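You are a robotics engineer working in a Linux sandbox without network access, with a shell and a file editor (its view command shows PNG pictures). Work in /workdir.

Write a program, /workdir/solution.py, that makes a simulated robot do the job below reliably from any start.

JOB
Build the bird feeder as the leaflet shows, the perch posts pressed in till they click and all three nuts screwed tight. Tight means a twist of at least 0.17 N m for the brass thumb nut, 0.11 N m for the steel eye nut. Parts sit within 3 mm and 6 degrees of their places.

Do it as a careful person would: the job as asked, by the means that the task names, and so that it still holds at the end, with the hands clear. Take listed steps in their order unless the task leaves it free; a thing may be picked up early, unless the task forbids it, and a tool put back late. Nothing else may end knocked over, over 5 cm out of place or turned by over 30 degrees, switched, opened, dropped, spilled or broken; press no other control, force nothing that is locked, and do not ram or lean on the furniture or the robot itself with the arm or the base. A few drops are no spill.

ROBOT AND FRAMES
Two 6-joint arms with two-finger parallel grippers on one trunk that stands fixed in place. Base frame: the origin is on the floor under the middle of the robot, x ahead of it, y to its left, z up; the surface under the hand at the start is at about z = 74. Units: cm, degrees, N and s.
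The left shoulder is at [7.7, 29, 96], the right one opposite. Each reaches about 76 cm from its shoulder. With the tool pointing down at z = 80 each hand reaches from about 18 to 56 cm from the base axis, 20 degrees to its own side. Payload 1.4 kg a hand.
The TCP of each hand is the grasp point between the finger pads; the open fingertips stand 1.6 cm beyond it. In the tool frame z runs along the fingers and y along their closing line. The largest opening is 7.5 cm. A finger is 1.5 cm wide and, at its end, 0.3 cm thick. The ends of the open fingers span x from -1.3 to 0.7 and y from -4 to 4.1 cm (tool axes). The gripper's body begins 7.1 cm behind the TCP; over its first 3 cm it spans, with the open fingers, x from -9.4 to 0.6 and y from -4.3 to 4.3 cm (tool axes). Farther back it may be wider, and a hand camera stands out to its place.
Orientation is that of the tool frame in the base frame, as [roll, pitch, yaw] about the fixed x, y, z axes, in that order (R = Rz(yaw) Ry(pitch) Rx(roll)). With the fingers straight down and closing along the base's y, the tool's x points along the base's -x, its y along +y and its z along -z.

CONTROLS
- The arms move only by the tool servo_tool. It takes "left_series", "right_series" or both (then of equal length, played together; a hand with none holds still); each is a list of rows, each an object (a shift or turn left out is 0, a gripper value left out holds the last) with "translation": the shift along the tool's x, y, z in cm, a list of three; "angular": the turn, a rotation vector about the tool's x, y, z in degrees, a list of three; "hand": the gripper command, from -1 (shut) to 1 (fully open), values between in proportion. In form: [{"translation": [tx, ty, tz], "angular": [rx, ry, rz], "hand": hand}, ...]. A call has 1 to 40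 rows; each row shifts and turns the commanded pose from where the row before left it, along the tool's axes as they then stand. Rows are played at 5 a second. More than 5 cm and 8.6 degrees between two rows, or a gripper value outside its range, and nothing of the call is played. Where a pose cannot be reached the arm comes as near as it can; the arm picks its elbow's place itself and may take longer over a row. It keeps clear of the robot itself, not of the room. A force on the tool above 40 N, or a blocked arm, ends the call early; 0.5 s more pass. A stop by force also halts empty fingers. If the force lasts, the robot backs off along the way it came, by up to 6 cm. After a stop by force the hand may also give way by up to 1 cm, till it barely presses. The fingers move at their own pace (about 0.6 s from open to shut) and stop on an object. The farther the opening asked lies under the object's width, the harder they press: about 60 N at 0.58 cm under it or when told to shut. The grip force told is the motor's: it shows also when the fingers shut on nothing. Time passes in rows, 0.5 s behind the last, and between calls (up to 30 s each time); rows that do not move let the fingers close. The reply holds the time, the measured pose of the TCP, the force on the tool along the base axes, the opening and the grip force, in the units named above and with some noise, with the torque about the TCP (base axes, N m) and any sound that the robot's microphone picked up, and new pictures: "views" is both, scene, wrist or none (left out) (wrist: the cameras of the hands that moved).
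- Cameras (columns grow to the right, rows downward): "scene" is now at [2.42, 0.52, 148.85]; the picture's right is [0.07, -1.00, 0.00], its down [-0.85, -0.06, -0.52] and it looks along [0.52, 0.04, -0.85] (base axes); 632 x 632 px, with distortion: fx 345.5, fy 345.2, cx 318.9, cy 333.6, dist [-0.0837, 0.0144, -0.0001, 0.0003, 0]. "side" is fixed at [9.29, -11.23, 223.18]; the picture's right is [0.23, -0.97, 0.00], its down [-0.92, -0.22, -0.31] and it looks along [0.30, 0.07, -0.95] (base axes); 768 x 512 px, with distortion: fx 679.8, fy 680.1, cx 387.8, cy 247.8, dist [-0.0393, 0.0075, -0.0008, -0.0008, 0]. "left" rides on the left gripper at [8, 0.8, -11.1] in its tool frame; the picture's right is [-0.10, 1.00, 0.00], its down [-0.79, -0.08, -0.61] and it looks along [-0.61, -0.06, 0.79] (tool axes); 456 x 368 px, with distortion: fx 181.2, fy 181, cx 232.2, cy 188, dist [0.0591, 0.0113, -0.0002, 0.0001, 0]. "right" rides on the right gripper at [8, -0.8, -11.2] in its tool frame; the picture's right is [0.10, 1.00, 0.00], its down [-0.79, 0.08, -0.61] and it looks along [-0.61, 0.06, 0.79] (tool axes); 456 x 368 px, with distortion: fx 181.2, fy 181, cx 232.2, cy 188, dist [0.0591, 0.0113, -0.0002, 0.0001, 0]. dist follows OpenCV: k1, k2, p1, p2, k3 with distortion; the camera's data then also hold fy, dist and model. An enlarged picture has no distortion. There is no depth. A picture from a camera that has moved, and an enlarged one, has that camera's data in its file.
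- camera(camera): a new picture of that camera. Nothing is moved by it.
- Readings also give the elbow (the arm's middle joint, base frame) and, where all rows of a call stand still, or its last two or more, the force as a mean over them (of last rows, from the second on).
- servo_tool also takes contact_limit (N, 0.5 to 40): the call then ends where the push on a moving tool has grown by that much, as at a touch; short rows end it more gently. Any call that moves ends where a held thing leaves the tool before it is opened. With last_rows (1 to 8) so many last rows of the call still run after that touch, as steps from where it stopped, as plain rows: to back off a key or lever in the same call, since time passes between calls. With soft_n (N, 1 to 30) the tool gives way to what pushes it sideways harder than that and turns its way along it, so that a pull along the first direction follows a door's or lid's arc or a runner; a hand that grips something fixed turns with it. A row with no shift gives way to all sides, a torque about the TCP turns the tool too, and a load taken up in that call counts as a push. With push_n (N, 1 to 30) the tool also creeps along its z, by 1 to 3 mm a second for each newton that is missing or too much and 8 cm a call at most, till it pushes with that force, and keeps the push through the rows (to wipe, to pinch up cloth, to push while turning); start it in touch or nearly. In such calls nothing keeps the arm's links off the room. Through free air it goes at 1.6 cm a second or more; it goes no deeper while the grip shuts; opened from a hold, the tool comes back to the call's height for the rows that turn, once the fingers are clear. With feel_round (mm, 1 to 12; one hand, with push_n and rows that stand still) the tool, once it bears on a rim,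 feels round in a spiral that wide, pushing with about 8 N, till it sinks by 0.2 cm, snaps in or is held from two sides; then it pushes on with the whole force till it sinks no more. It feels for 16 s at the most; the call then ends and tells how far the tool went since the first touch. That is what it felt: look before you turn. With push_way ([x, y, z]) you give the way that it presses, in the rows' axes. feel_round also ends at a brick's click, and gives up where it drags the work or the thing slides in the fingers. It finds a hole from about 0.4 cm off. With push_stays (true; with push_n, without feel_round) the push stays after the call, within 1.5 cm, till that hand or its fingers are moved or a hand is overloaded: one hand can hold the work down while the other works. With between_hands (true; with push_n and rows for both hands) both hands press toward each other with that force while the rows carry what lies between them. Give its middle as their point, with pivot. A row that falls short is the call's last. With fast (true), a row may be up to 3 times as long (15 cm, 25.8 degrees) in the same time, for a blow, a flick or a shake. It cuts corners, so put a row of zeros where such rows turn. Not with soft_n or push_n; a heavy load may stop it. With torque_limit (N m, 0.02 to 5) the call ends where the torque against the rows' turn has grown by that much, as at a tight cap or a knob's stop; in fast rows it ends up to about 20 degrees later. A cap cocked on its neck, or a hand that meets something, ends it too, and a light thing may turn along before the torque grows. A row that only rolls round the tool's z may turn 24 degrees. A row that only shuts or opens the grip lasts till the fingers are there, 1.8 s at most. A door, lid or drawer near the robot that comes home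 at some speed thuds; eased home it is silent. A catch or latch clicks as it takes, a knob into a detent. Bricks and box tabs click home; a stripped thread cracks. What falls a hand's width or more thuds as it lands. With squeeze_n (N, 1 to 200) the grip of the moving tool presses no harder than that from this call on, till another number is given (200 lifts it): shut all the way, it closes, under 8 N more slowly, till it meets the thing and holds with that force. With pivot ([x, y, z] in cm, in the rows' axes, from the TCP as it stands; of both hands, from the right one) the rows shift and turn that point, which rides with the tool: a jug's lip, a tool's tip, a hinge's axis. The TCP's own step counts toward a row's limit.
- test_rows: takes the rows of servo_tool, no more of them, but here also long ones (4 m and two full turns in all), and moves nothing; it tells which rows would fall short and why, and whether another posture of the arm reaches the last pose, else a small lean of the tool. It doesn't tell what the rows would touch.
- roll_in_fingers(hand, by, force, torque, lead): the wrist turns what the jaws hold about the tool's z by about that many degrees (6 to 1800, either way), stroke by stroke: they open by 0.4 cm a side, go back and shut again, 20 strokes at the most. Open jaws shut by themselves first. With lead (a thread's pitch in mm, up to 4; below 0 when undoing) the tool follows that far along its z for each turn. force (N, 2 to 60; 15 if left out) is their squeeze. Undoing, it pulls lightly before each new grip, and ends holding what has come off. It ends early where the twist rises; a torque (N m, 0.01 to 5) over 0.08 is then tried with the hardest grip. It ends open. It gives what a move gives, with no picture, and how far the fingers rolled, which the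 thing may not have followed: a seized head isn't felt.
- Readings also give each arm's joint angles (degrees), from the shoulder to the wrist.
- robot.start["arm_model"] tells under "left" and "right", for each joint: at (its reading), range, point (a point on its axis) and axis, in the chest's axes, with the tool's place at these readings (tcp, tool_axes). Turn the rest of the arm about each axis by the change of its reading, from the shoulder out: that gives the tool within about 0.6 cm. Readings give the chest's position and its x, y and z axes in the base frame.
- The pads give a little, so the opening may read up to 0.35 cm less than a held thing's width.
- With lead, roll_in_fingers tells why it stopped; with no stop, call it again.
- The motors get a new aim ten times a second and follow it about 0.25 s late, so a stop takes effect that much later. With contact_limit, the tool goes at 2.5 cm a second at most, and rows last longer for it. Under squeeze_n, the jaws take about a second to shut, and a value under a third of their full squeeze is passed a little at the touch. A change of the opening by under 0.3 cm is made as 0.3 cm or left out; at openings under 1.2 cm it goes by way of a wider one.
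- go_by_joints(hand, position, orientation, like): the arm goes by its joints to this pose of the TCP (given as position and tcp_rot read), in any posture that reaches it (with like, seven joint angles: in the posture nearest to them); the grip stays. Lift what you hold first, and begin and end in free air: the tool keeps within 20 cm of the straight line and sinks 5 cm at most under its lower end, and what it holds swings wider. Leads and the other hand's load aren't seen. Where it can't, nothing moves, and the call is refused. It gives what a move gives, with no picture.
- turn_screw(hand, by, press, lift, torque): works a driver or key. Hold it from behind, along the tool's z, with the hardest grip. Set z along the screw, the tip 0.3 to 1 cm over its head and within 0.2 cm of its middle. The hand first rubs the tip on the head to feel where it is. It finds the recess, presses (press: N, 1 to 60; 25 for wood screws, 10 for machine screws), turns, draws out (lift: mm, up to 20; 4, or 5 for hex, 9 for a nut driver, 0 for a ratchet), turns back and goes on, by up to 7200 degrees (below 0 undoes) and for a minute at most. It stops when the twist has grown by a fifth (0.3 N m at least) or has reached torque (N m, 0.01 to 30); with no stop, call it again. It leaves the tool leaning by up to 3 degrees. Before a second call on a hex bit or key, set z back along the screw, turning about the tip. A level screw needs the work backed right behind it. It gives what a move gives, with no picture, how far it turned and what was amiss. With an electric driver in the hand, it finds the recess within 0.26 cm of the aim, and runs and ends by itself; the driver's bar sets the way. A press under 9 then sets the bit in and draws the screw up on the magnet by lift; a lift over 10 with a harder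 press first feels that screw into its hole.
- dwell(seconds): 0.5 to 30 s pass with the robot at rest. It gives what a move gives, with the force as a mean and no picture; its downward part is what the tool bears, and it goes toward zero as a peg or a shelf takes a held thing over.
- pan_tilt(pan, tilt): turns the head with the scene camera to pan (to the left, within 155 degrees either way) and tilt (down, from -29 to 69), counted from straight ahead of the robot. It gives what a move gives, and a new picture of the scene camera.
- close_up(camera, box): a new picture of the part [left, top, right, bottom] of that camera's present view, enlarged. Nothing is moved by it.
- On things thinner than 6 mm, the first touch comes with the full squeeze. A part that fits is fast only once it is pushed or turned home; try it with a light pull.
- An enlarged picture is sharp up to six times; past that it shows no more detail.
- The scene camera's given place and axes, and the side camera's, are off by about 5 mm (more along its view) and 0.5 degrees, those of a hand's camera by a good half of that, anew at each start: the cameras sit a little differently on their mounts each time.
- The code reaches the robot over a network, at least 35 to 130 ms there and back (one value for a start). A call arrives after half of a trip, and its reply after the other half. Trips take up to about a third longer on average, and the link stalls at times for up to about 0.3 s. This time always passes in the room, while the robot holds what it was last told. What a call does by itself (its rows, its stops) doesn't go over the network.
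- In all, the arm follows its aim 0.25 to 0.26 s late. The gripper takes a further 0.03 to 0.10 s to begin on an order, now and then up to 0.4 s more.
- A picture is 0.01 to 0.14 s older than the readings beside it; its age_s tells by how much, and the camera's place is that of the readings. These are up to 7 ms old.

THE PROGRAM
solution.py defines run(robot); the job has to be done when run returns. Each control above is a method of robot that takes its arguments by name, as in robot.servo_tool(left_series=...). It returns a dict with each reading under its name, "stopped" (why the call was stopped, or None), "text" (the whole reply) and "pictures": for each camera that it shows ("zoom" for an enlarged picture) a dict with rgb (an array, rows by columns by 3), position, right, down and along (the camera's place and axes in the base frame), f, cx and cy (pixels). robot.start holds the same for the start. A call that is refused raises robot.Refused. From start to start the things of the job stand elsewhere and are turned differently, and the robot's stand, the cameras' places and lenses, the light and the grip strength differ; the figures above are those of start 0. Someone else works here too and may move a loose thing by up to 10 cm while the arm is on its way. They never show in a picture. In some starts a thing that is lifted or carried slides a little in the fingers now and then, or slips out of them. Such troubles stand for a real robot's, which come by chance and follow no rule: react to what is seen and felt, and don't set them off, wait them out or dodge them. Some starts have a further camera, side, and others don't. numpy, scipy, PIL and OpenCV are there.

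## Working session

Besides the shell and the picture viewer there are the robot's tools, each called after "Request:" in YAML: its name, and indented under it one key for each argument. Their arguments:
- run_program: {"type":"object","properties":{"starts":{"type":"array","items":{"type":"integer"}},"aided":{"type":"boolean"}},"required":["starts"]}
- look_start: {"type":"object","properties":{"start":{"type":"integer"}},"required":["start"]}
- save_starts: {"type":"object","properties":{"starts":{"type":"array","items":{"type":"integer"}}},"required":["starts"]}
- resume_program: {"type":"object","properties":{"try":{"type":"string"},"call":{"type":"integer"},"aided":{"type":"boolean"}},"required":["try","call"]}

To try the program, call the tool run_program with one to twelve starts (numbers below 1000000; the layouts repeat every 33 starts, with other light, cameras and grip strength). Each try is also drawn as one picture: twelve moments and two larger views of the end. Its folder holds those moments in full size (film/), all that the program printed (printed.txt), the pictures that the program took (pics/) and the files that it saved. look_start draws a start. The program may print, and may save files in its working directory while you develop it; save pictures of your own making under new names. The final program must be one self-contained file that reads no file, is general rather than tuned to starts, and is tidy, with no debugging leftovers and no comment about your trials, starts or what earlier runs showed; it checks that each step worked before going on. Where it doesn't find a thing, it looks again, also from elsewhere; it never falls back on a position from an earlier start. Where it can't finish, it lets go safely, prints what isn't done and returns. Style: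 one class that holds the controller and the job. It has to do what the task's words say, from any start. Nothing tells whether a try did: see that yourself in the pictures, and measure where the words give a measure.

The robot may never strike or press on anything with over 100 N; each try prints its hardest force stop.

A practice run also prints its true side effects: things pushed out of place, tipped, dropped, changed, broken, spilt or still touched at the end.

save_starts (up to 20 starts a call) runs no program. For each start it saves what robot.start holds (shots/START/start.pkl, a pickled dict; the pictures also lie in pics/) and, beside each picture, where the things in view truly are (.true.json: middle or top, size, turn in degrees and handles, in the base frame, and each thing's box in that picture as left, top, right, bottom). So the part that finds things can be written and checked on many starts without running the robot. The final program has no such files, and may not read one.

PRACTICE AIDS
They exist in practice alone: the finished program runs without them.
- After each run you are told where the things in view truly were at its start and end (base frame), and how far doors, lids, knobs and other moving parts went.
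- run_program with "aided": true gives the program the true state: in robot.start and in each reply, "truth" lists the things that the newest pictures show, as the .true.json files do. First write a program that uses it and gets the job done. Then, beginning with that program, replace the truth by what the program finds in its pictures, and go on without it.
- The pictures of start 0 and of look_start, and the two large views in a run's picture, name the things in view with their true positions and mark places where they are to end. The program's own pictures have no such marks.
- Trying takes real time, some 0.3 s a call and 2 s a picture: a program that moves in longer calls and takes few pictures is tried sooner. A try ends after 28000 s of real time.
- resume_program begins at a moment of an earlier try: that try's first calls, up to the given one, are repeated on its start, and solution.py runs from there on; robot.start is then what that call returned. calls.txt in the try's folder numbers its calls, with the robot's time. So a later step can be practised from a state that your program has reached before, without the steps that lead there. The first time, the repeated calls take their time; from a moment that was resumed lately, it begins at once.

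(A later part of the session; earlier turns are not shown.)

```bash
cd /workdir && cat src/50_move.py src/60_room.py
```

```text
    # ------------------------------------------------------------ travelling

    def go(self, hand, goal, opening=None):
        """Takes an arm through free air to some joint readings; with a load it goes low and slowly."""
        self.anchor(hand)
        name = self.held(hand)
        load = None if name is None else apply(self.value[name], self.shape(name)['points'])
        skip = [n for n in self.things if name and name in (n, self.parent[n])]
        trip = hand, self.angles[hand], goal, max(self.width[hand], opening or 0), self.obstacles(skip, OTHER[hand]), load
        passing = name and self.low_route(*trip)
        self.note('route', name, passing)
        for margin in (2.8, 2.2, 1.6, 1.2, 0.8):
            passing = passing or self.route(*trip, margin)
        if not passing:
            raise Trouble(f'the {hand} arm finds no free way')
        self.insist(self.play({hand: self.joint_way(hand, passing, 2.6 if name else 4.7)}, opening))

    def anchor(self, hand):
        """Rows count from the commanded pose, which a stop shifts unseen; a move by joints sets it anew."""
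        if hand in self.adrift:
            self.adrift.discard(hand)
            T = self.reading[hand]
            with contextlib.suppress(Trouble):
                self.call('go_by_joints', hand=hand, position=T[:3, 3].tolist(), like=self.reply[hand + '_joint angles'],
                          orientation=Rotation.from_matrix(T[:3, :3]).as_euler('xyz', degrees=True).tolist())
                self.command[hand] = T

    def insist(self, trouble):
        if trouble:
            raise Trouble(trouble)

    def travel(self, hand, T, opening=None):
        goal = self.angles_for(hand, T)
        if joint_room(goal) < 0:
            raise Trouble(f'the {hand} arm cannot reach a pose')
        self.go(hand, goal, opening)

    def park(self, hand):
        if np.abs(self.angles[hand] - PARK).max() > 3:
            self.go(hand, PARK)

    def hover(self, hand, T, heights, opening=None):
        """Travels to the first of some heights above a pose that is within reach."""
        height = next((z for z in heights if joint_room(self.angles_for(hand, raised(T, z))) > 2), heights[-1])
        self.travel(hand, raised(T, height), opening)

    def grip(self, hand, opening, force=None):
        """Opens or shuts the fingers with the arm at rest."""
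        self.play({hand: [self.command[hand]]}, opening, **({} if force is None else dict(squeeze_n=force)))

    def nudge(self, hand, T, length=2.0, gain=1.0, **options):
        """Moves the tool toward the true pose T by adding a share of what is missing to the present command."""
        aim = self.command[hand] @ step(gain * delta(self.reading[hand], self.commanded(hand, T)))
        return self.play({hand: straight(self.command[hand], aim, length, 5)}, **options)

    def slide(self, hand, way, length, **options):
        """Shifts the tool by a vector of the room, in rows of some length."""
        return self.nudge(hand, shift(*way) @ self.pose(hand), length, **options)

    def lift(self, hand, height=4.0):
        """Raises the tool by some height, or as much of it as the arm can."""
        for z in np.linspace(height, 0.5, 12):
            q = self.angles_for(hand, shift(0, 0, z) @ self.pose(hand))
            if np.all((q > JOINT_LOW) & (q < JOINT_HIGH)) and q[2] > min(20, self.angles[hand][2]):
                stopped = self.slide(hand, z * UP, 1.0)
                return self.insist(stopped != OUT_OF_REACH and stopped)

    def home_in(self, hand, goal, tolerance, tries=4):
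        """Nudges the tool to the true pose goal() until it is near enough."""
        for _ in range(tries):
            far, turned = apart(self.pose(hand), goal())
            if far + 0.05 * turned < tolerance:
                break
            self.insist(self.nudge(hand, goal(), gain=0.7))

    # ------------------------------------------------------------ handling parts

    def make_sure(self, hand, name, planned):
        """Checks that a thing that a hand is about to take is still near the pose that was planned with."""
        seen = [self.inspect(hand, name)]
        if not seen[0]:
            seen.append(self.inspect('scene', name))
        if False in seen and True not in seen:
            if name not in self.seat and name not in HOLLOW and not self.carrier(name):
                self.forget(name)
            raise Trouble(f'{name} is not where it was')
        middle = self.shape(name)['middle']
        if np.linalg.norm(apply(self.pose(name), middle) - apply(planned, middle)) > 1.5:
            raise Trouble(f'{name} has been moved')

    def close_on(self, move):
        """Brings the open fingers round a thing, by sight, and shuts them."""
        hand, name, width, planned = move['hand'], move['name'], move['width'], self.pose(move['name'])

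        def tool(height=0.0):
            return raised(self.pose(name) @ move['reach'], height)

        if not self.carrier(name):
            self.park(OTHER[hand])
        wider = np.minimum(move['opening'] + np.array([1.2, 0.5, 0]) * (name not in HOLLOW), 7.5)
        fingers, body = self.clearances(hand, np.array([tool()] * 3), wider, self.obstacles((), OTHER[hand]))
        self.hover(hand, tool(), (6, 5, 4), wider[np.argmax((fingers > fingers[2] - 0.02) & (body > min(body[2], 1.5) - 0.02))])
        self.look_around(hand)
        self.make_sure(hand, name, planned)
        self.insist(self.glide(hand, tool(1.8)))
        self.make_sure(hand, name, planned)
        self.home_in(hand, lambda: tool(1.8), 0.22, 2)
        back = (tool(1) - tool())[:3, 3]
        free = back @ self.reply[hand + '_force']
        self.insist(self.slide(hand, tool(0.08)[:3, 3] - self.pose(hand)[:3, 3], 0.3))
        self.inspect(hand, name)
        for _ in range(2):
            if back @ self.reply[hand + '_force'] > free + 5:
                self.insist(self.slide(hand, 0.25 * back, 0.3))
                break
            self.home_in(hand, tool, 0.18, 1)
        self.note('before closing', np.round(delta(self.pose(hand), tool()), 2), self.reply[hand + '_force'])
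        for left in (2, 1, 0):
            self.grip(hand, 0, SQUEEZE.get(kind(name), 45))
            self.note('closed', self.width[hand], width)
            if self.width[hand] < width + 0.1 or not left:
                break
            self.grip(hand, self.width[hand] + 0.6)
        if self.width[hand] < 0.55 * width - 0.1:
            raise Trouble(f'the fingers missed {name}')
        self.pinch[hand] = self.width[hand]

    def pick(self, move):
        """Takes a part from where it lies, or out of the other hand."""
        hand, name, giver = move['hand'], move['name'], self.carrier(move['name'])
        self.close_on(move)
        self.take_hold(hand, name, move['grasp'], apart(move['grasp'], move['reach'])[1], -0.45 < self.width[hand] - move['width'] < 0.1)
        if giver:
            self.grip(giver, max(self.width[giver] + 0.8, 1.25))
            self.insist(self.glide(giver, self.pose(giver) @ shift(0, 0, -4), 1.0))
            self.park(giver)
        else:
            self.lift_out(hand)
        if self.inspect(hand, name) is False and not self.inspect('scene', name):
            raise Trouble(f'{name} sits badly in the fingers')
        self.note('in hand', np.round(delta(move['grasp'], inv(self.value[name])) * [1, 1, 1, 57, 57, 57], 2))

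    def hand_over(self, giver):
        """Passes a part to the other hand, which takes it as the feeder needs it."""
        name = self.held(giver)
        move = self.best_relay(name, giver, inv(self.value[name]), self.width[giver])
        if not move:
            raise Trouble(f'{name} sits badly in the fingers')
        self.note('relay', round(move['cost'], 1), move['width'], move['meeting'][:3, 2:].T, move['grasp'][:3, 2:].T)
        self.travel(giver, move['meeting'])
        self.inspect(giver, name)
        self.pick(move)

    def lift_out(self, hand):
        """Raises a hand, so far that what it holds comes clear of any rod or groove."""
        name, height = self.held(hand), 4.0
        for place in PLACES[kind(name)].poses if name and kind(name) in PLACES else ():
            off = (inv(self.pose('floor')) @ self.pose(name) - place)[:3, 3]
            if np.hypot(*off[:2]) < 2:
                height = max(height, PLACES[kind(name)].rises[0] + 1.5 - off[2])
        self.lift(hand, height)

    def take_hold(self, hand, name, grasp, slant, square):
        """Tells the filter that the fingers have shut on a thing, which centres and mostly squares it."""
        self.attach(name, hand)
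        A, pitch = adjoint(grasp), (1 if kind(name) == 'thumb' else 5) + slant
        self.loosen(name, A @ spread((0.05 + slant / 60, 0.5, 0.04 + slant / 100), (5 + slant, pitch / 6, 8 + slant)) @ A.T)
        across = [1, 3, 5]

        def linearise():
            held = self.value[name] @ grasp
            return (adjoint(inv(grasp)) @ self.rates(name, hand))[across], delta(held, np.eye(4))[across]

        self.update(*linearise(), (spread(0.03, 0.6) if square else spread(0.2, 20))[across][:, across], 3, linearise)

    def let_go(self, hand, parent):
        name = self.held(hand)
        self.grip(hand, max(self.width[hand] + 0.5, 1.25))
        self.attach(name, parent)
        self.loosen(name, spread((0.1, 0.1, 0.2), 1.5))

    def destination(self, hand, goal):
        """The best of a goal's poses for a part as it now sits in the fingers, or None."""
        name = self.held(hand)
        for height in (0.35, 0.1):
            higher = dict(goal, poses=shift(0, 0, height) @ goal['poses'])
            found = self.cheapest(np.zeros(1), [self.leaving(name, hand, inv(self.value[name])[None], np.array([self.width[hand]]), higher, True)])
            if found:
                return goal['poses'][found[2][0]]
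        return None

    def lay(self, name, rest, near):
        """Tells the filter that a thing lies on the table as in the pose `rest`, close to another pose."""
        middle, R = self.shape(name)['middle'], near[:3, :3] @ rest[:3, :3].T
        T = turn(2, heading((R[0, 0] + R[1, 1], R[1, 0] - R[0, 1]))) @ rest
        T[:2, 3] += (apply(near, middle) - apply(T, middle))[:2]
        self.enter(name, T, level_spread(T, middle, 0.4, 6))

    def put_down(self, hand, T):
        name = self.held(hand)

        def tool(height=0.0):
            return shift(0, 0, height) @ T @ inv(self.value[name])

        self.hover(hand, tool(), (4, 3, 2))
        self.look_around(hand)
        self.inspect(hand, name)
        self.insist(self.glide(hand, tool(0.5)))
        self.home_in(hand, lambda: tool(0.5), 0.25, 2)
        self.insist(self.slide(hand, (tool(-0.12)[2, 3] - self.pose(hand)[2, 3]) * UP, 0.15))
        self.note('put', np.round(delta(self.pose(name), T), 2), self.reply[hand + '_force'])
        self.let_go(hand, None)
        self.grip(hand, min(self.width[hand] + 0.7, 7.5))
        self.lay(name, T, self.pose(name))
        self.lift(hand)
        self.make_sure(hand, name, self.pose(name))

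    def carry_out(self, move):
        self.pick(move)
        if move.get('relayed'):
            self.hand_over(move['hand'])
        self.deliver(move['name'], move['goal'])

    def deliver(self, name, goal):
        hand = self.carrier(name)
        target = self.destination(hand, goal)
        if target is None:
            raise Trouble(f'{name} sits badly in the fingers')
        (self.fit_in if goal['fits'] else self.put_down)(hand, target)

    # ------------------------------------------------------------ making room

    def loose_parts(self, sort=None):
        return [n for n in self.things if kind(n) in PLACES and n not in self.seat and sort in (None, kind(n))]

    def lanes(self, name, ways):
        """For some ways to drag the floor or the rack: what lies in each lane, and what it costs to clear it."""
        outline = self.footprint(name, self.pose(name))[:, 0]
        blockers, costs = [[] for _ in ways], np.zeros(len(ways))
        for other in [n for n in self.things if self.parent[n] is None and n != name]:
            footprint = self.footprint(other, self.pose(other))[:, 0]
            needed = min(1.2, gaps_between(outline, footprint)[0] - 0.15)
            for k in np.flatnonzero(gaps_between(outline, footprint, ways[:, :2]) < needed):
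                blockers[k].append(other)
                costs[k] += dict(holder=3.5, roof=4, end=4, rail=3.5, bar=3, floor=np.inf, rack=np.inf, leaflet=np.inf).get(kind(other), 2)
        for k, way in enumerate(ways):
            if min(cv2.pointPolygonTest(self.table, (float(x), float(y)), True) for x, y in outline + way[:2]) < -3.5:
                costs[k] = np.inf
        return blockers, costs

    def handle(self, name, way):
        """The best hold to drag the floor or the rack by: on itself, or on a part that stands in it."""
        best, middle = None, self.pose(name)[:3, 3]
        for part in [n for n in self.group(name) if kind(n) in (name, 'pan', 'rail', 'end', 'pane')]:
            bottom = middle[2] + (HOLLOW[name] if part == name else self.shape(name)['size'][2])
            G, widths, costs = grasps(part, [ground_under(self.pose(part), bottom)])
            lever = np.abs(np.cross((self.pose(part) @ G)[:, :3, 3] - middle, unit(way))[:, 2])
            move = self.best_hold(part, (G, widths, costs + 0.2 * lever), self.obstacles([name] * (part == name)), True, way)
            if move and (not best or move['cost'] < best['cost']):
                best = move
        return best

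    def clear_lane(self, name, way, blockers):
        outline = self.footprint(name, self.pose(name))
        for other in blockers:
            self.set_aside(other, [cv2.convexHull(np.vstack([outline, outline + np.float32(way[:2])]))])

    def drag(self, name, way, blockers=()):
        """Slides the floor or the rack over the table, once the things in its lane are out of the way."""
        goal = self.pose(name)[:3, 3] + way
        self.clear_lane(name, way, blockers)
        move = self.handle(name, way)
        self.note('drag', name, way, move and (move['name'], move['hand'], move['cost']))
        if not move:
            raise Trouble(f'there is no hold on the {name}')
        hand = move['hand']
        self.close_on(move)
        for _ in range(12):
            left, before = (goal - self.pose(name)[:3, 3]) * [1, 1, 0], self.pose(hand)[:3, 3]
            if np.linalg.norm(left) < 0.8:
                break
            stopped = self.slide(hand, left * min(1, 4 / np.linalg.norm(left)), 0.8)
            self.value[name] = shift(*(self.pose(hand)[:3, 3] - before) * [1, 1, 0]) @ self.value[name]
            self.loosen(name, 0.3 * self.slack(name))
            self.follow(name)
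            self.note('dragged', self.pose(name)[:3, 3], heading(self.pose(name)[:2, 0]), self.reply[hand + '_force'])
            self.insist(stopped)
            if np.linalg.norm((goal - self.pose(name)[:3, 3])[:2]) > np.linalg.norm(left) - 0.3:
                break
        self.glide(hand, self.pose(hand))
        self.grip(hand, max(move['opening'], 1.25))
        self.lift(hand)
        self.follow(name)

    def set_aside(self, name, lanes=()):
        """Moves a loose thing to a free spot on the table, off some lanes."""
        hand = self.parent[name] if self.parent[name] in SIDE else None
        if name == 'holder':
            self.home.setdefault(name, self.pose(name))
        for rest in rests(name)[1::-1] if kind(name) == 'post' else self.ways_to_rest(name):
            goal = self.table_goal(name, rest, lanes=lanes)
            target = hand and self.destination(hand, goal)
            if target is not None:
                return self.put_down(hand, target)
            move = not hand and self.move_to(name, goal)
            if move:
                return self.carry_out(move)
        raise Trouble(f'there is no place to put {name}')

    def ease(self, stand, ways, trouble, rate):
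        """Drags the floor or the rack along the way that lessens trouble() most, if one is worth its
        length (at some rate) and the clearing of its lane.  True if it did."""
        self.follow(stand)
        T, (blockers, costs) = self.value[stand], self.lanes(stand, ways)
        costs += 1.5 + rate * np.linalg.norm(ways, axis=1) + self.setbacks * self.rng.random(len(ways))
        least, best = trouble(), None
        for k in np.argsort(costs):
            if costs[k] < least - 5 * rate:
                self.value[stand] = shift(*ways[k]) @ T
                cost = costs[k] + trouble()
                self.value[stand] = T
                if cost < least - 2 * rate and self.handle(stand, ways[k]):
                    least, best = cost, k
        if best is not None:
            self.home.update({stand: T} if stand == 'rack' and stand not in self.home else {})
            self.drag(stand, ways[best], blockers[best])
        return best is not None

    def centre_floor(self):
        """Slides the floor to where both hands reach all of it."""
        def awkward():
            T = self.pose('floor')
            return 0.9 * max(T[0, 3] + 5 * abs(T[0, 0]) - 41, 0) + 0.25 * max(abs(T[1, 3]) - 4, 0)

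        self.ease('floor', box(range(0, -30, -1), range(-13, 14, 2), (0,)), awkward, 0.03)

    def bring_floor_in_reach(self, name):
        """Slides the floor if the hands can hardly put a part into it where it stands."""
        def trouble():
            return 2 * min(NO_WAY, *self.placing_costs(name).values())

        if trouble() > 11:
            self.ease('floor', box((0, 3, -3, -6, -9, -13, -17, -21), (0, 4, -4, 8, -8), (0,))[1:], trouble, 0.2)

    def hold_cost(self, name, way=(0, 0, 0), skip=()):
        """The cost of the best hold on a part, were it shifted some way."""
        T = self.value[name]
        self.value[name] = shift(*way) @ T
        hold = self.can_take(name, skip)
        self.value[name] = T
        return hold['cost'] if hold else NO_WAY

    def best_rake(self, name):
        """The best way to slide a part toward the middle of the table under the shut fingertips, or None."""
        T, shape, best = self.pose(name), self.shape(name), None
        if self.parent[name] or kind(name) in ('pane', 'end'):
            return None
        middle = apply(T, (0, 0, 2.69) if name == 'eye' else shape['middle'])
        ways = turn(2, heading((38 - middle[0], -0.4 * middle[1])) + np.array([0, 30, -30, 60, -60]))[:, :3, 0]
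        ways = np.vstack([6 * ways, 3 * ways])
        blockers, costs = self.lanes(name, ways)
        costs += [0.1 * k + self.hold_cost(name, ways[k], blockers[k]) if cost < np.inf else 0 for k, cost in enumerate(costs)]
        way, blockers = ways[costs.argmin()], blockers[costs.argmin()]
        spot, back = middle - 0.3 * shape['size'].min() * unit(way), UP + 0.6 * unit(way)
        for hand, s in SIDE.items() if costs.min() < np.inf else ():
            facing = shift(*spot) @ turn(2, heading(spot - [6, 30 * s, 0]) + np.arange(0, 360, 15))
            tools = facing[:, None, None] @ turn(1, np.arange(180, 105, -7))[:, None] @ turn(2, np.arange(0, 360, 15)) @ shift(0.1, 0, -1.5)
            tools = shift(0, 0, shape['size'].min() + 1) @ tools[joint_room(self.angles_for(hand, tools)) > 3]
            for _ in range(7 * bool(len(tools))):
                tools[:, 2, 3] -= gripper_gaps(hand, tools, 0, self.solids_at(name, T))[0] - 0.15
            gone = [name] + blockers
            stages = [self.stances(hand, shift(*off) @ tools[:, None], 0.0, self.obstacles(skip), (0,))
                      for off, skip in ((0 * back, ()), (3 * back, ()), (way / 2, gone), (way, gone))]
            found = self.cheapest(self.setbacks * self.rng.random(len(tools)), stages, best['cost'] if best else np.inf)
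            if found:
                best = dict(hand=hand, cost=found[0], reach=inv(T) @ tools[found[1]], way=way, back=back, blockers=blockers, then=costs.min())
        return best

    def rake(self, name, move):
        """Presses the shut fingertips on a part that cannot be taken where it lies, and slides it over the table."""
        hand, planned = move['hand'], self.pose(name)

        def tool(height):
            return shift(*height * move['back']) @ self.pose(name) @ move['reach']

        self.note('rake', name, hand, move['cost'], move['way'], 180 - tilt(tool(0)))
        self.clear_lane(name, move['way'], [n for n in move['blockers'] if kind(n) in PLACES and self.can_take(n)])
        self.park(OTHER[hand])
        self.travel(hand, tool(3), 0)
        self.look_around(hand)
        self.make_sure(hand, name, planned)
        self.insist(self.glide(hand, tool(0.6)))
        self.inspect(hand, name)
        self.home_in(hand, lambda: tool(0.6), 0.2, 3)
        depth = min(0.65, gripper_gaps(hand, tool(0)[None], 0, [])[0][0] - 0.15)
        self.insist(self.slide(hand, (tool(0) - self.pose(hand))[:3, 3] - depth * UP, 0.2))
        self.note('pressed', depth, self.pose(hand)[:3, 3] - tool(0)[:3, 3], self.reply[hand + '_force'])
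        stopped = self.slide(hand, move['way'], 0.4)
        self.note('raked', stopped, self.reply[hand + '_force'])
        self.value[name] = shift(*move['way']) @ self.value[name]
        self.loosen(name, self.slack(name))
        self.lift(hand, 3)
        self.take_stock()

    def make_way(self, name):
        """Helps a part that can hardly be taken: shifts a loose thing beside it, or the rack, or the part
        itself.  True if it did."""
        def trouble(skip=()):
            if kind(name) == 'pane':
                return (self.move_to(name, self.fitting_goal(name), DEAD_END) or dict(cost=NO_WAY))['cost']
            return self.hold_cost(name, skip=skip)

        def trouble_to_rake():
            return (self.best_rake(name) or dict(cost=NO_WAY))['cost']

        def near(other, gap):
            return other in self.things and other != name and gaps_between(outline[:, 0], self.footprint(other, self.pose(other))[:, 0])[0] < gap

        now, outline = trouble(), self.footprint(name, self.pose(name))
        if now < max(6.3 - self.setbacks, 4):
            return False
        for other in self.loose_parts() + ['holder'] if kind(name) != 'pane' else ():
            if near(other, 10) and not self.parent[other] and trouble([other]) + self.hold_cost(other) < now - 2:
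                self.set_aside(other, [cv2.convexHull(np.vstack([outline + np.float32(p) for p in circle(6, corners=8)]))])
                return True
        ways = box((0, -1.5, -3, -5, -7.5, -10, -13, -16, -19), (0, 3, -3, 6, -6, 10, -10), (0,))[1:]
        if near('rack', 16) and self.ease('rack', ways, trouble, 0.25):
            return True
        move = self.best_rake(name)
        if move and (now == NO_WAY or move['then'] < now - 1.5):
            self.rake(name, move)
            return True
        return now == NO_WAY and near('rack', 16) and self.ease('rack', ways, trouble_to_rake, 0.25)

    def fetch_from_behind(self):
        """Brings forward the parts that the feeder would bar the hands from, once it stands tall."""
        tall = [solid for sort in ('end', 'roof') for T in PLACES[sort].poses for solid in self.solids_at(sort, self.pose('floor') @ T)]
        gone = self.loose_parts('end') + self.loose_parts('pane')
        for name in [n for n in self.loose_parts() if n not in gone]:
            for _ in range(4):
                later = (self.can_take(name, gone, tall) or dict(cost=NO_WAY))['cost']
                if later < 6 or not self.make_way(name):
                    break
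            if later > 3 and later > self.hold_cost(name) + 2:
                self.set_aside(name)

    def put_back(self):
        """Returns the rack and the holder to where they stood."""
        for name in sorted(self.home, reverse=True):
            way = (self.home[name] - self.pose(name))[:3, 3] * [1, 1, 0]
            if np.linalg.norm(way) < 3.7 and apart(self.home[name], self.nearest_alike(name, self.pose(name), self.home[name]))[1] < 15:
                continue
            if name == 'rack':
                ways = np.array([way - short * unit(way) for short in (0, 1.5, 3)])
                k = next((k for k in range(3) if self.handle(name, ways[k])), 0)
                self.drag(name, ways[k], self.lanes(name, ways)[0][k] and ['holder'])
            else:
                spots = [shift(x, y) @ self.home[name] @ T for x in (0, -1, -2) for y in (0, 1.5, -1.5) for T in alike(name)]
                room = self.room_map([name], blind=False)
                move = self.move_to(name, self.resting_goal(spots, [apart(T, self.home[name])[0] - 3 * min(self.room_at(room, name, T), 1) for T in spots]))
                if not move:
                    raise Trouble('the holder cannot be put back')
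                self.carry_out(move)
```

```bash
cd /workdir && cat src/45_choose.py src/27_grips.py
```

```text
    # ------------------------------------------------------------ choosing hand, grip and place

    def reach_cost(self, hand, T, lifts, least):
        """How awkward many tool poses are, with the same ones raised; infinite if the joints have less room than `least`."""
        room = np.min([joint_room(self.angles_for(hand, raised(T, z))) for z in lifts], 0)
        return np.where(room > least, np.maximum(14 - room, 0) ** 2 / 60 + 1.6 * (1 + T[..., 2, 2]), np.inf)

    def crowding_cost(self, hand, T, widths, obstacles, lifts):
        """How tight it is at many tool poses and above them; infinite where the arm has no room."""
        cost = np.zeros(len(T))
        for z in lifts:
            i = np.flatnonzero(cost < np.inf)
            if len(i):
                fingers, body = self.clearances(hand, raised(T[i], z), widths[i], obstacles)
                tight = np.maximum(1.6 - body, 0) ** 2 + 4 * np.maximum(0.13 - fingers, 0)
                cost[i] = np.where((fingers > 0.04) & (body > 0.35), np.maximum(cost[i], tight), np.inf)
        return cost

    def stances(self, hand, T, widths, obstacles, lifts, extra=0.0, room=3):
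        """Tool poses to choose from, a row for each grasp.  Their crowding is worked out only when needed."""
        return dict(hand=hand, poses=T, widths=np.broadcast_to(widths, T.shape[:2]), obstacles=obstacles, lifts=lifts,
                    cost=self.reach_cost(hand, T, (0, lifts[-1]), room) + extra, checked=np.zeros(T.shape[:2], bool))

    def cheapest(self, costs, stages, limit=np.inf):
        """The least cost, under a limit, of a grasp with one of its stances at each stage; gives it with
        the grasp's row and the stances' columns, or None."""
        while len(costs):
            total = costs + sum(stage['cost'].min(1) for stage in stages)
            best = np.argsort(total)[:min(60, np.count_nonzero(total < limit))]
            if not len(best):
                break
            columns = [stage['cost'][best].argmin(1) for stage in stages]
            for stage, column in zip(stages, columns):
                fresh = ~stage['checked'][best, column]
                if fresh[0]:
                    i = best[fresh], column[fresh]
                    stage['cost'][i] += self.crowding_cost(stage['hand'], stage['poses'][i], stage['widths'][i],
                                                           stage['obstacles'], stage['lifts'])
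                    stage['checked'][i] = True
                    break
            else:
                return total[best[0]], best[0], [column[0] for column in columns]
        return None

    def free_places(self, name):
        """The places on the floor that a part of this kind may still go to."""
        taken = [self.seat[n] for n in self.seat if kind(n) == kind(name)]
        return [T for T in PLACES[kind(name)].poses if all(apart(T, other)[0] > 1 for other in taken)]

    def fitting_goal(self, name):
        """The poses in which a part may be put into the feeder."""
        _, keep_above, rises, _ = PLACES[kind(name)]
        tips = [shift(0, 0, 0.17) @ turn(0, a) for a in (5, -5)] if name == 'wedge' else [np.eye(4)]
        turns = alike('thumb' if kind(name) in NUTS else name)
        poses = np.concatenate([self.pose('floor') @ T @ tip @ turns for T in self.free_places(name) for tip in tips])
        return dict(fits=True, poses=poses, plane=(UP, keep_above), extra=0.0,
                    lifts=(0, 1.5, max(4, rises[0] / 2), max(4, rises[0] + 1.5)))

    def leaving(self, name, hand, G, widths, goal, lenient=False):
        """The stances in which a hand may let go of a part at a goal."""
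        T = goal['poses'][None] @ G[:, None]
        extra = goal['extra'] + (6 if goal['fits'] else 1) * np.maximum(T[..., 2, :3] @ SIGHT + 0.68, 0)
        if goal['fits']:    # a stretched arm has no reach to spare and no fine control
            extra += 0.0025 * np.maximum(58 - np.nan_to_num(self.angles_for(hand, raised(T, goal['lifts'][-1]))[..., 2]), 0) ** 2
        if goal['fits'] and kind(name) in NUTS:    # the first stroke has to be made with the same grip
            stroke = 15 * run_lengths((joint_room(self.angles_for(hand, T)) > 4).reshape(len(G), -1, 24)).reshape(extra.shape)
            lean = np.arccos(np.clip(-T[..., 2, 2], -1, 1)) / DEG
            fine = (stroke > 100) & (lean < 32) if lenient else (stroke > 120) & (lean < 27)
            extra += np.where(fine, 0.01 * np.maximum(210 - stroke, 0) + 0.04 * lean, np.inf)
        return self.stances(hand, T, np.maximum(widths + 0.45, 1.25)[:, None], self.obstacles([name]), goal['lifts'], extra, 0.5 if lenient else 3)

    def placing_costs(self, name):
        """For each hand, the least cost of putting a part into the feeder, however it has to lie for that."""
        goal = self.fitting_goal(name)
        G, widths, costs = grasps(name, [goal['plane']] + [ground_under(rests(name)[0], 0)] * (kind(name) not in ('eye', 'post')))
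        return {hand: (self.cheapest(costs, [self.leaving(name, hand, G, widths, goal)]) or [np.inf])[0] for hand in SIDE}

    def best_move(self, name, source, goal, slant=False, limit=np.inf):
        """The best way to take a part from a pose to a goal, or None.  The goal keeps what holds for all
        sources of one attitude."""
        attitude = tuple(np.round(source[2, :3], 1))
        if attitude not in goal:
            G, widths, costs = grasps(name, [ground_under(source), goal['plane']])
            costs = costs + 0.5 * self.setbacks * self.rng.random(len(G))
            goal[attitude] = G, widths, costs, [self.leaving(name, hand, G, widths, goal) for hand in SIDE if len(G)]
        G, widths, costs, ends = goal[attitude]
        best = None
        for end in ends:
            usable = np.flatnonzero(costs + end['cost'].min(1) < limit)
            if not len(usable):
                continue
            T, openings, extra = self.approaches(name, source, G[usable], widths[usable], slant)
            start = self.stances(end['hand'], T, openings, end['obstacles'] + self.solids_at(name, source), (0, 1.5, 4), extra)
            some = some_rows(end, usable)
            found = self.cheapest(costs[usable], [start, some], limit)
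            end['cost'][usable], end['checked'][usable] = some['cost'], some['checked']
            if found:
                limit, g, (s, t) = found
                best = dict(name=name, hand=end['hand'], cost=limit, grasp=G[usable[g]], width=widths[usable[g]], goal=goal,
                            reach=inv(source) @ T[g, s], opening=openings[g, s], target=goal['poses'][t])
        return best

    def best_hold(self, name, choices, obstacles, slant=False, way=None, hands=SIDE):
        """The best of some grasps (poses, widths, costs) to take hold of a thing where it is, and perhaps
        to drag it some way; or None."""
        G, widths, costs = choices
        source, best = self.pose(name), None
        T, openings, extra = self.approaches(name, source, G, widths, slant)
        costs, each = (costs[:, None] + extra).ravel() + 0.5 * self.setbacks * self.rng.random(extra.size), T.shape[1]
        T, openings = T.reshape(-1, 1, 4, 4), openings.reshape(-1, 1)
        for hand in hands if len(G) else ():
            stages = [self.stances(hand, T, openings, obstacles, (0, 1.5, 4))]
            if way is not None:
                stages.append(self.stances(hand, shift(*way) @ T, openings, self.obstacles(self.group(name)), (0, 4)))
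            found = self.cheapest(costs, stages, best['cost'] if best else np.inf)
            if found:
                cost, k, _ = found
                best = dict(name=name, hand=hand, cost=cost, grasp=G[k // each], width=widths[k // each],
                            reach=inv(source) @ T[k, 0], opening=openings[k, 0])
        return best

    def best_relay(self, name, giver, grasp, width):
        """The best way to pass a part, which one hand has at some grasp, to the other hand, so that it can be put
        into the feeder; or None."""
        hand, goal, obstacles = OTHER[giver], self.fitting_goal(name), self.obstacles([name])
        G, widths, costs = map(np.concatenate, zip(*[grasps(name, [goal['plane']], pads) for pads in (PAD, PAD[2:], PAD[5:])]))
        aloft = shift(0, 0, 200)
        for opening, back in itertools.product((width, width + 0.8), (0, 3)):
            fingers, body = gripper_gaps(hand, aloft @ G @ shift(0, 0, -back), widths + 1.1, gripper_obstacles(giver, aloft @ grasp, opening))
            costs = np.where((body > 1.5) & (fingers > 0.3), costs + 2 * np.maximum(0.6 - fingers, 0), np.inf)
        for g in np.flatnonzero(costs < np.inf):
            view = inv(G[g] @ shift(0, 0, -1) @ self.value[hand + ' eye'])
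            unseen = hidden(apply(view, self.shape(name)['points']), moved_solids(view @ grasp, gripper_solids(width))).mean()
            costs[g] += 3 * unseen if unseen < 0.5 else np.inf
        end = self.leaving(name, hand, G, widths, goal)
        usable = [g for g in np.argsort(costs + end['cost'].min(1))[:30] if costs[g] + end['cost'][g].min() < np.inf]
        if not usable:
            return None
        T, extra = self.meetings(giver, name, grasp, width, obstacles)
        start = self.stances(hand, (T @ inv(grasp))[None] @ G[usable, None], widths[usable, None] + 1.1, obstacles, (0, 4), extra)
        for _ in range(40):
            found = self.cheapest(costs[usable], [start, some_rows(end, usable)])
            if not found:
                break
            cost, g, (m, _) = found
            other = arm_obstacles(giver, self.links_at(giver, T[m]), width) + self.solids_at(name, T[m] @ inv(grasp))
            fingers, body = self.clearances(hand, np.array([raised(start['poses'][g, m], z) for z in (0, 1.5, 4)]), widths[usable[g]] + 1.1, other)
            if fingers.min() > 0.25 and body.min() > 1.4:
                return dict(name=name, hand=hand, cost=cost, grasp=G[usable[g]], width=widths[usable[g]], goal=goal,
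                            reach=G[usable[g]], opening=min(widths[usable[g]] + 1.1, 7.5), meeting=T[m])
            start['cost'][:, m] = np.inf
        return None

    def meetings(self, hand, name, grasp, width, obstacles):
        """Tool poses in which a hand may hold out a part, with their costs; low ones are better."""
        T = np.tile(np.eye(4), (12000, 1, 1))
        T[:, :3, :3] = Rotation.from_quat(self.rng.normal(size=(len(T), 4))).as_matrix()
        T[:, :3, 3] = self.rng.triangular((24, -25, 78), (32, 0, 78), (50, 25, 104), (len(T), 3))
        T = T[joint_room(self.angles_for(hand, T @ shift(0, 0, -4))) > 3]
        room = joint_room(self.angles_for(hand, T))
        T, room = T[room > 8][:1000], room[room > 8][:1000]
        gap = np.minimum(*self.clearances(hand, T, width, obstacles, apply(inv(grasp), self.shape(name)['corners'])))
        return T, np.where(gap > 2.5, 0.2 * (T[:, 2, 3] - 78) + 0.12 * np.maximum(31 - T[:, 0, 3], 0) + np.maximum(20 - room, 0) ** 2 / 150, np.inf)

    def relayed_move(self, name, giver):
        """The best way for a hand to take up a part that has to be turned over by passing it to the other hand; or None."""
        G, widths, costs = grasps(name, [ground_under(self.pose(name))])
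        for slant in (False,) * 5 + (True,) * 2:
            hold = self.best_hold(name, (G, widths, costs), self.obstacles(), slant, hands=[giver])
            onward = hold and self.best_relay(name, giver, hold['grasp'], hold['width'])
            if onward:
                return dict(hold, cost=hold['cost'] + 0.3 * onward['cost'], goal=onward['goal'], relayed=True)
            if hold:
                costs = np.where([self.differ(g, hold['grasp']) for g in G], costs, np.inf)
        return None

    def group(self, name):
        """A thing with all that it stands in and all that stands in that."""
        root = self.parent[name] or name
        return [n for n in self.things if root in (n, self.parent[n])]

    def approaches(self, name, source, G, widths, slant):
        """Tool poses that lead to some grasps of a thing, square to them or, with `slant`, also askew."""
        skews, tips = [0], [0]
        if slant and (self.parent[name] or name in STANDS.values() or name == 'floor'):
            tips = [0, 3, -3, 6, -6]
        elif slant:
            skews, tips = [0] if kind(name) in NUTS else [0, 15, -15, 30, -30, 45, -45], [0, 8, -8, 15, -15, 24, -24]
        top = apply(source, self.shape(name)['corners'])[:, 2].max()
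        return slanted(source @ G, widths, top - 0.5 * (kind(name) in ('post', 'eye')) - 0.2, skews, tips)

    def footprint(self, name, T):
        return cv2.convexHull(apply(T, self.shape(name)['corners'])[:, :2].astype(np.float32))

    def room_map(self, skip, lanes=(), blind=True):
        """For each square centimetre (x, y + 100), how far it lies from things, lanes, the head's
        blind spots and the table's rim."""
        free = np.zeros((120, 200), np.uint8)
        cv2.fillConvexPoly(free, np.round(self.table[..., ::-1] + [100, 0]).astype(np.int32), 1)
        free = cv2.dilate(free, np.ones((3, 3), np.uint8))
        points, unseen = self.table_points()
        x, y = points[unseen & blind, :2].astype(int).T
        free[x, y + 100] = 0
        for outline in [self.footprint(n, self.pose(n)) for n in self.things if n not in skip] + list(lanes):
            cv2.fillConvexPoly(free, np.round(outline[..., ::-1] + [100, 0]).astype(np.int32), 0)
        return cv2.distanceTransform(free, cv2.DIST_L2, 5) - 0.5

    def room_at(self, room, name, T):
        x, y = np.round(apply(T, self.shape(name)['edges'][::3, :3])[:, :2] + [0, 100]).astype(int).T
        return room[np.clip(x, 0, 119), np.clip(y, 0, 199)].min()

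    def free_spots(self, room, name, count):
        """Well spread places on the table with room round them, those within easy reach first."""
        grid = np.array(list(itertools.product(range(25, 70), range(-48, 49))))
        spare = room[grid[:, 0], grid[:, 1] + 100] - min(self.shape(name)['size'][:2]) / 2
        far = np.hypot(grid[:, 0] - 6, np.abs(grid[:, 1]) - 30)
        spots = []
        for k in np.argsort(0.05 * np.linalg.norm(grid - [30, 0], axis=1) + 0.3 * np.maximum(far - 46, 0) - np.minimum(spare, 4)):
            if spare[k] > 1 and len(spots) < count and all(np.linalg.norm(grid[k] - p) > 7 for p in spots):
                spots.append(grid[k])
        return spots

    def table_goal(self, name, rest, onward=None, hands=SIDE, lanes=()):
        """Free poses on the table for a part, each with the cost of taking it on to a further goal.  Where that
        cannot be done, those within easy reach of one of some hands are the better."""
        room, poses, extra = self.room_map([name], lanes), [], []
        standing = tilt(rest) < 5
        for (x, y), yaw in itertools.product(self.free_spots(room, name, 14), range(0, self.shape(name)['headings'] if standing else 360, 20)):
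            T = shift(x, y, TABLE) @ turn(2, yaw) @ rest
            spare = self.room_at(room, name, T)
            if spare > 1:
                move = onward and self.best_move(name, T, onward, limit=min(extra, default=5) + 3)
                poses += list(T @ alike(name)) if standing else [T]
                far = min(np.hypot(x - 6, y - 30 * SIDE[hand]) for hand in hands)
                cost = move['cost'] if move else DEAD_END + 0.3 * max(far - 42, 0) + 0.3 * max(3 - spare, 0) + 0.3 * self.rng.random()
                extra += [cost] * (len(poses) - len(extra))
        return self.resting_goal(poses or [shift(999, 0, TABLE) @ rest], extra or [DEAD_END])

    def resting_goal(self, poses, extra):
        return dict(fits=False, poses=np.array(poses), extra=np.array(extra), lifts=(0, 1.5, 4), plane=ground_under(poses[0]))

    def move_to(self, name, goal, limit=np.inf):
        """The best way to take a part from where it is to a goal, askew only if that helps much."""
        move = self.best_move(name, self.pose(name), goal, False, limit)
        if not move or (goal['fits'] and move['cost'] > 4):
            move = self.best_move(name, self.pose(name), goal, True, move['cost'] if move else limit) or move
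        return move

    def plan(self, name):
        """The best next move for a part: into the feeder, or to a place from where that can be done."""
        fitting = self.fitting_goal(name)
        move = self.move_to(name, fitting, DEAD_END)
        if (move and move['cost'] < 5) or kind(name) == 'pane' or not self.can_take(name):
            return move
        costs = self.placing_costs(name)
        hands = [hand for hand in sorted(SIDE, key=costs.get) if costs[hand] < min(costs.values()) + 3] or list(SIDE)
        if tilt(self.pose(name)) > 20 and kind(name) != 'post':
            hands = [OTHER[hand] for hand in hands]
            for relayed in filter(None, (self.relayed_move(name, hand) for hand in hands)):
                if relayed['cost'] < (move['cost'] if move else DEAD_END):
                    return relayed
        for goal in self.stopovers(name, fitting, hands):
            move = self.move_to(name, goal, move['cost'] - 1.5 if move else np.inf) or move
            if move:
                break
        return move

    def stopovers(self, name, fitting, hands):
        """Goals on the table from which a part may get on into the feeder, the most promising first."""
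        first, *others = self.ways_to_rest(name)
        laid = self.table_goal(name, first, fitting, hands)
        if kind(name) == 'post' and (laid['extra'].min() > 6 or tilt(self.pose(name)) < 20):
            stood = self.table_goal(name, rests(name)[1], fitting, hands)
            yield stood
            laid = self.table_goal(name, first, stood, hands)
        yield laid
        for rest in others:
            yield self.table_goal(name, rest, fitting, hands)

    def ways_to_rest(self, name):
        """The poses in which a part may be put on the table: as it was laid out, else those nearest to its present attitude."""
        first, *others = rests(name)
        return [first] + sorted(others, key=lambda T: -T[2, 2] * self.pose(name)[2, 2] - np.abs(T[2, :2] * self.pose(name)[2, :2]).sum())[:2]

    def can_take(self, name, skip=(), more=()):
        """The best hold on a part where it lies, with some things left out and some obstacles added."""
        choices = grasps(name, [ground_under(self.pose(name))])
        return self.best_hold(name, choices, self.obstacles(skip) + list(more), True)


# ---------------------------------------------------------------- grips and places

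def along(offsets, z, width, penalty):
    return [((u * s, 0, z), Y, width, penalty * u) for u in offsets for s in ((1, -1) if u else (1,))]


# Where each kind may be pinched: point, closing axis, width, and how much worse that is than the best.
GRIPS = dict(pan=along((0, 2, 3.5, 4.7), 1.45, 3.96, 0.1) + [((u, 0, 1.3), X, 0.15, 1.6) for u in (5.63, -5.63)]
             + [((0, v, 1.3), Y, 0.15, 2.0) for v in (1.91, -1.91)],
             wedge=along((0, 2, 3.5, 4.7), 1.35, 3.94, 0.12),
             post=[((0, 0, z), X, 1.59, 0) for z in (1.75, 2.1)] + [((0, 0, 2.03), UP, 4.05, 0.6)],
             rail=along((0, 2.5, 5), 0.6, 1.8, 0.15), cup=[((0, 0, 2.35), X, 4.82, 0)],
             roof=along((0, 2, 4.5), 5.15, 2.4, 0.5), bar=along((0, 2.5, 4.5), 0.5, 1.98, 0.15),
             end=[((0, 0, 11.3), X, 1.79, 0)] + [((0, y, 10), X, 1.79, 0.2) for y in (2.6, -2.6)],
             pane=along((0, 2.5, 4.5), 6.8, 0.3, 0.12), thumb=[((0, 0, 0.95), X, 2.46, 0)],
             eye=[((0, 0, 3.2), Y, 0.66, 0), ((0, 0, 0.55), X, 2.0, 0), ((0, 0, 2.15), UP, 4.3, 2)]
             + [((0, 0, 2.69), turn(1, a)[:3, 0], 3.22, 1.5) for a in (0, 20, -20, 40, -40)],
             holder=along((0, 2, 4), 0.8, 3.4, 0.1), rack=[((u, 0, 1.3), X, 0.86, 0) for u in (12.03, -12.03)],
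             floor=[((0, v, 1.35), Y, 2.48, 0) for v in (8.26, -8.26)] + [((u, 0, 1.35), X, 1.05, 0) for u in (14.48, -14.48)])
HOLLOW = dict(floor=0.97, rack=0.6)    # how high the bottoms of their recesses are
# For turning a nut: the fingers' opening, the height of their pinch, and the twist (N m) to end with.
WRENCH = dict(thumb=(3.3, 1.1, 0.26), eye=(4.3, 2.8, 0.19))
PITCH = 0.1

# Points of the pads (x, z) that may take the pinch, the best first, each with its cost.
PAD = np.array([(-0.1, 0.2), (-0.1, 0.5), (-0.1, 0.8), (0.2, 0.8), (-0.5, 0.8), (-0.1, 1.05), (0.2, 1.05), (-0.45, 1.05),
                (-0.1, 1.25), (0.25, 1.25), (-0.45, 1.25), (0.35, 1.38)])
PAD = np.c_[PAD, 0.8 * PAD[:, 1] + 0.5 * np.abs(PAD[:, 0] + 0.1) + 3 * np.maximum(PAD[:, 1] - 1.1, 0)]


def fitting(poses, keep_above, rises, x=0.0, y=0.0):
    return Fitting(poses, keep_above, rises, np.unique([(x, y, 0), (-x, -y, 0)], axis=0))


# For each kind, in the leaflet's order: its places on the floor, the height on the part that fingers must stay above there,
# the heights above the place at which it meets a hole, rod or groove, and its points that meet them.
Fitting = collections.namedtuple('Fitting', 'poses keep_above rises feet')
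PLACES = dict(wedge=fitting([shift(0, 0, 0.97)], 0.8, [0.73], 5.7),
              pan=fitting([shift(0, v, 0.97) for v in (4.9, -4.9)], 0.8, [0.73], 5.7),
              post=fitting([shift(u, v, 0.97) for u in (10, -10) for v in (8.2, -8.2)], 0.78, [0.73]),
              rail=fitting([shift(0, v, 3.74) for v in (8.2, -8.2)], 0, [1.28], 10),
              cup=fitting([shift(u, 0, 0.97) for u in (11.8, -11.8)], 0.8, [0.73]),
              end=fitting([turn(2, a) @ shift(-7.4, 0, 0.97) for a in (0, 180)], 1.4, [15.93, 0.73], 0, 4.4),
              pane=fitting([shift(0, v, 3.97) for v in (3.39, -3.39)], 1.4, [8.0], 6.9),
              roof=fitting([shift(0, 0, 9.77)], 4.45, [3.43], 7.4), bar=fitting([shift(0, 0, 15.27)], 0, [1.63], 7.4),
              thumb=fitting([shift(u, 0, 16.06) for u in (7.4, -7.4)], 0.3, [0.84]), eye=fitting([shift(0, 0, 16.06)], 0, [0.8]))


def alike(name):
    """The turns that leave a thing looking the same."""
    return turn(2, np.arange(0, 360, 15 if kind(name) in ROUND else SHAPES[kind(name)]['headings']))


def grasps(name, planes, pads=PAD):
    """Tool poses in a part's frame, each as deep as some planes (normal, height) under the fingers allow;
    with their widths and costs."""
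    found, planes = [], planes + [(UP, PLACES['roof'].keep_above)] * (name == 'roof')
    for point, y, width, cost in GRIPS[kind(name)]:
        z = unit(np.cross(y, Y if abs(y[1]) < 0.5 else X))
        sides = alike(name) if kind(name) in ROUND and not y[2] else turn(2, [0, 180])[:2 - bool(y[2])]
        G = shift(*point) @ sides @ frame(np.c_[np.cross(y, z), y, z], np.zeros(3))
        G = (np.concatenate([G, G @ turn(2, 180)]) if y[2] else G)[:, None] @ turn(1, np.arange(0, 360, 5))
        G = G.reshape(-1, 1, 4, 4) @ np.array([shift(-x, 0, -z) for x, z, _ in pads])
        fine = np.ones(G.shape[:2], bool)
        for normal, height in planes:
            lean = np.abs(G[..., :3, 1] @ normal)
            lowest = (carried(G.reshape(-1, 4, 4), FINGER_CORNERS * [1, 0, 1]) @ normal).min(1).reshape(fine.shape)
            lowest -= np.where(lean > 0.45, lean * (width / 2 + 0.85), 0)
            fine &= (lowest > height + 0.13) & (G[..., :3, 2] @ normal < -0.4) & ((lean < 0.2) | ((lean > 0.45) & (name == 'wedge')))
        costs = np.where(fine, cost + pads[:, 2], np.inf)
        found += [(g[c.argmin()], width, c.min()) for g, c in zip(G, costs) if c.min() < np.inf]
    return [np.array(column) for column in zip(*found)] or [np.zeros((0, 4, 4)), np.zeros(0), np.zeros(0)]


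def slanted(T, widths, pinch_height, skews, tips):
    """Tool poses turned about the vertical and tipped sideways against their grasps, which a light part
    follows as the fingers shut; with the openings that they need and their costs."""
    skew, tip = (a.ravel() for a in np.meshgrid(skews, tips))
    facing = turn(2, heading(T[:, :3, 1].T) - 90)
    facing[:, :3, 3] = carried(T, np.array([[0, 0, 1.0]]))[:, 0]
    S = facing[:, None] @ turn(2, skew) @ turn(0, tip) @ (inv(facing) @ T)[:, None]
    a, b = np.abs(skew) * DEG, np.abs(tip) * DEG
    openings = np.minimum(widths[:, None] / np.cos(a) / np.cos(b) + 2.0 * np.tan(a) + 1.1, 7.5)
    lowest = (S[..., 2, :3] @ (FINGER_CORNERS * [1, 0, 1]).T).min(-1) + S[..., 2, 3]
    rise = np.maximum(TABLE + 0.12 - lowest + np.abs(S[..., 2, 1]) * (openings / 2 + 0.3), 0) * (b > 0)
    S[..., 2, 3] += rise
    catches = ((b == 0) | (lowest + rise < pinch_height - 0.15)) & ((a == 0) | (widths[:, None] < 4))
    return S, openings, np.where(catches, 3.5 * a + 8 * b + (a + b > 0), np.inf)


def some_rows(stances, chosen):
    return dict(stances, **{key: stances[key][chosen] for key in ('poses', 'widths', 'cost', 'checked')})


def run_lengths(fine):
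    """For each entry along the last axis, how many entries in a row are true from it backward, round the end."""
    return np.cumprod([np.roll(fine, k, -1) for k in range(fine.shape[-1])], 0).sum(0)


def ground_under(T, height=TABLE):
    """A level plane of the room as (normal, height) in the frame of a thing at T."""
    return T[2, :3], height - T[2, 3]
```

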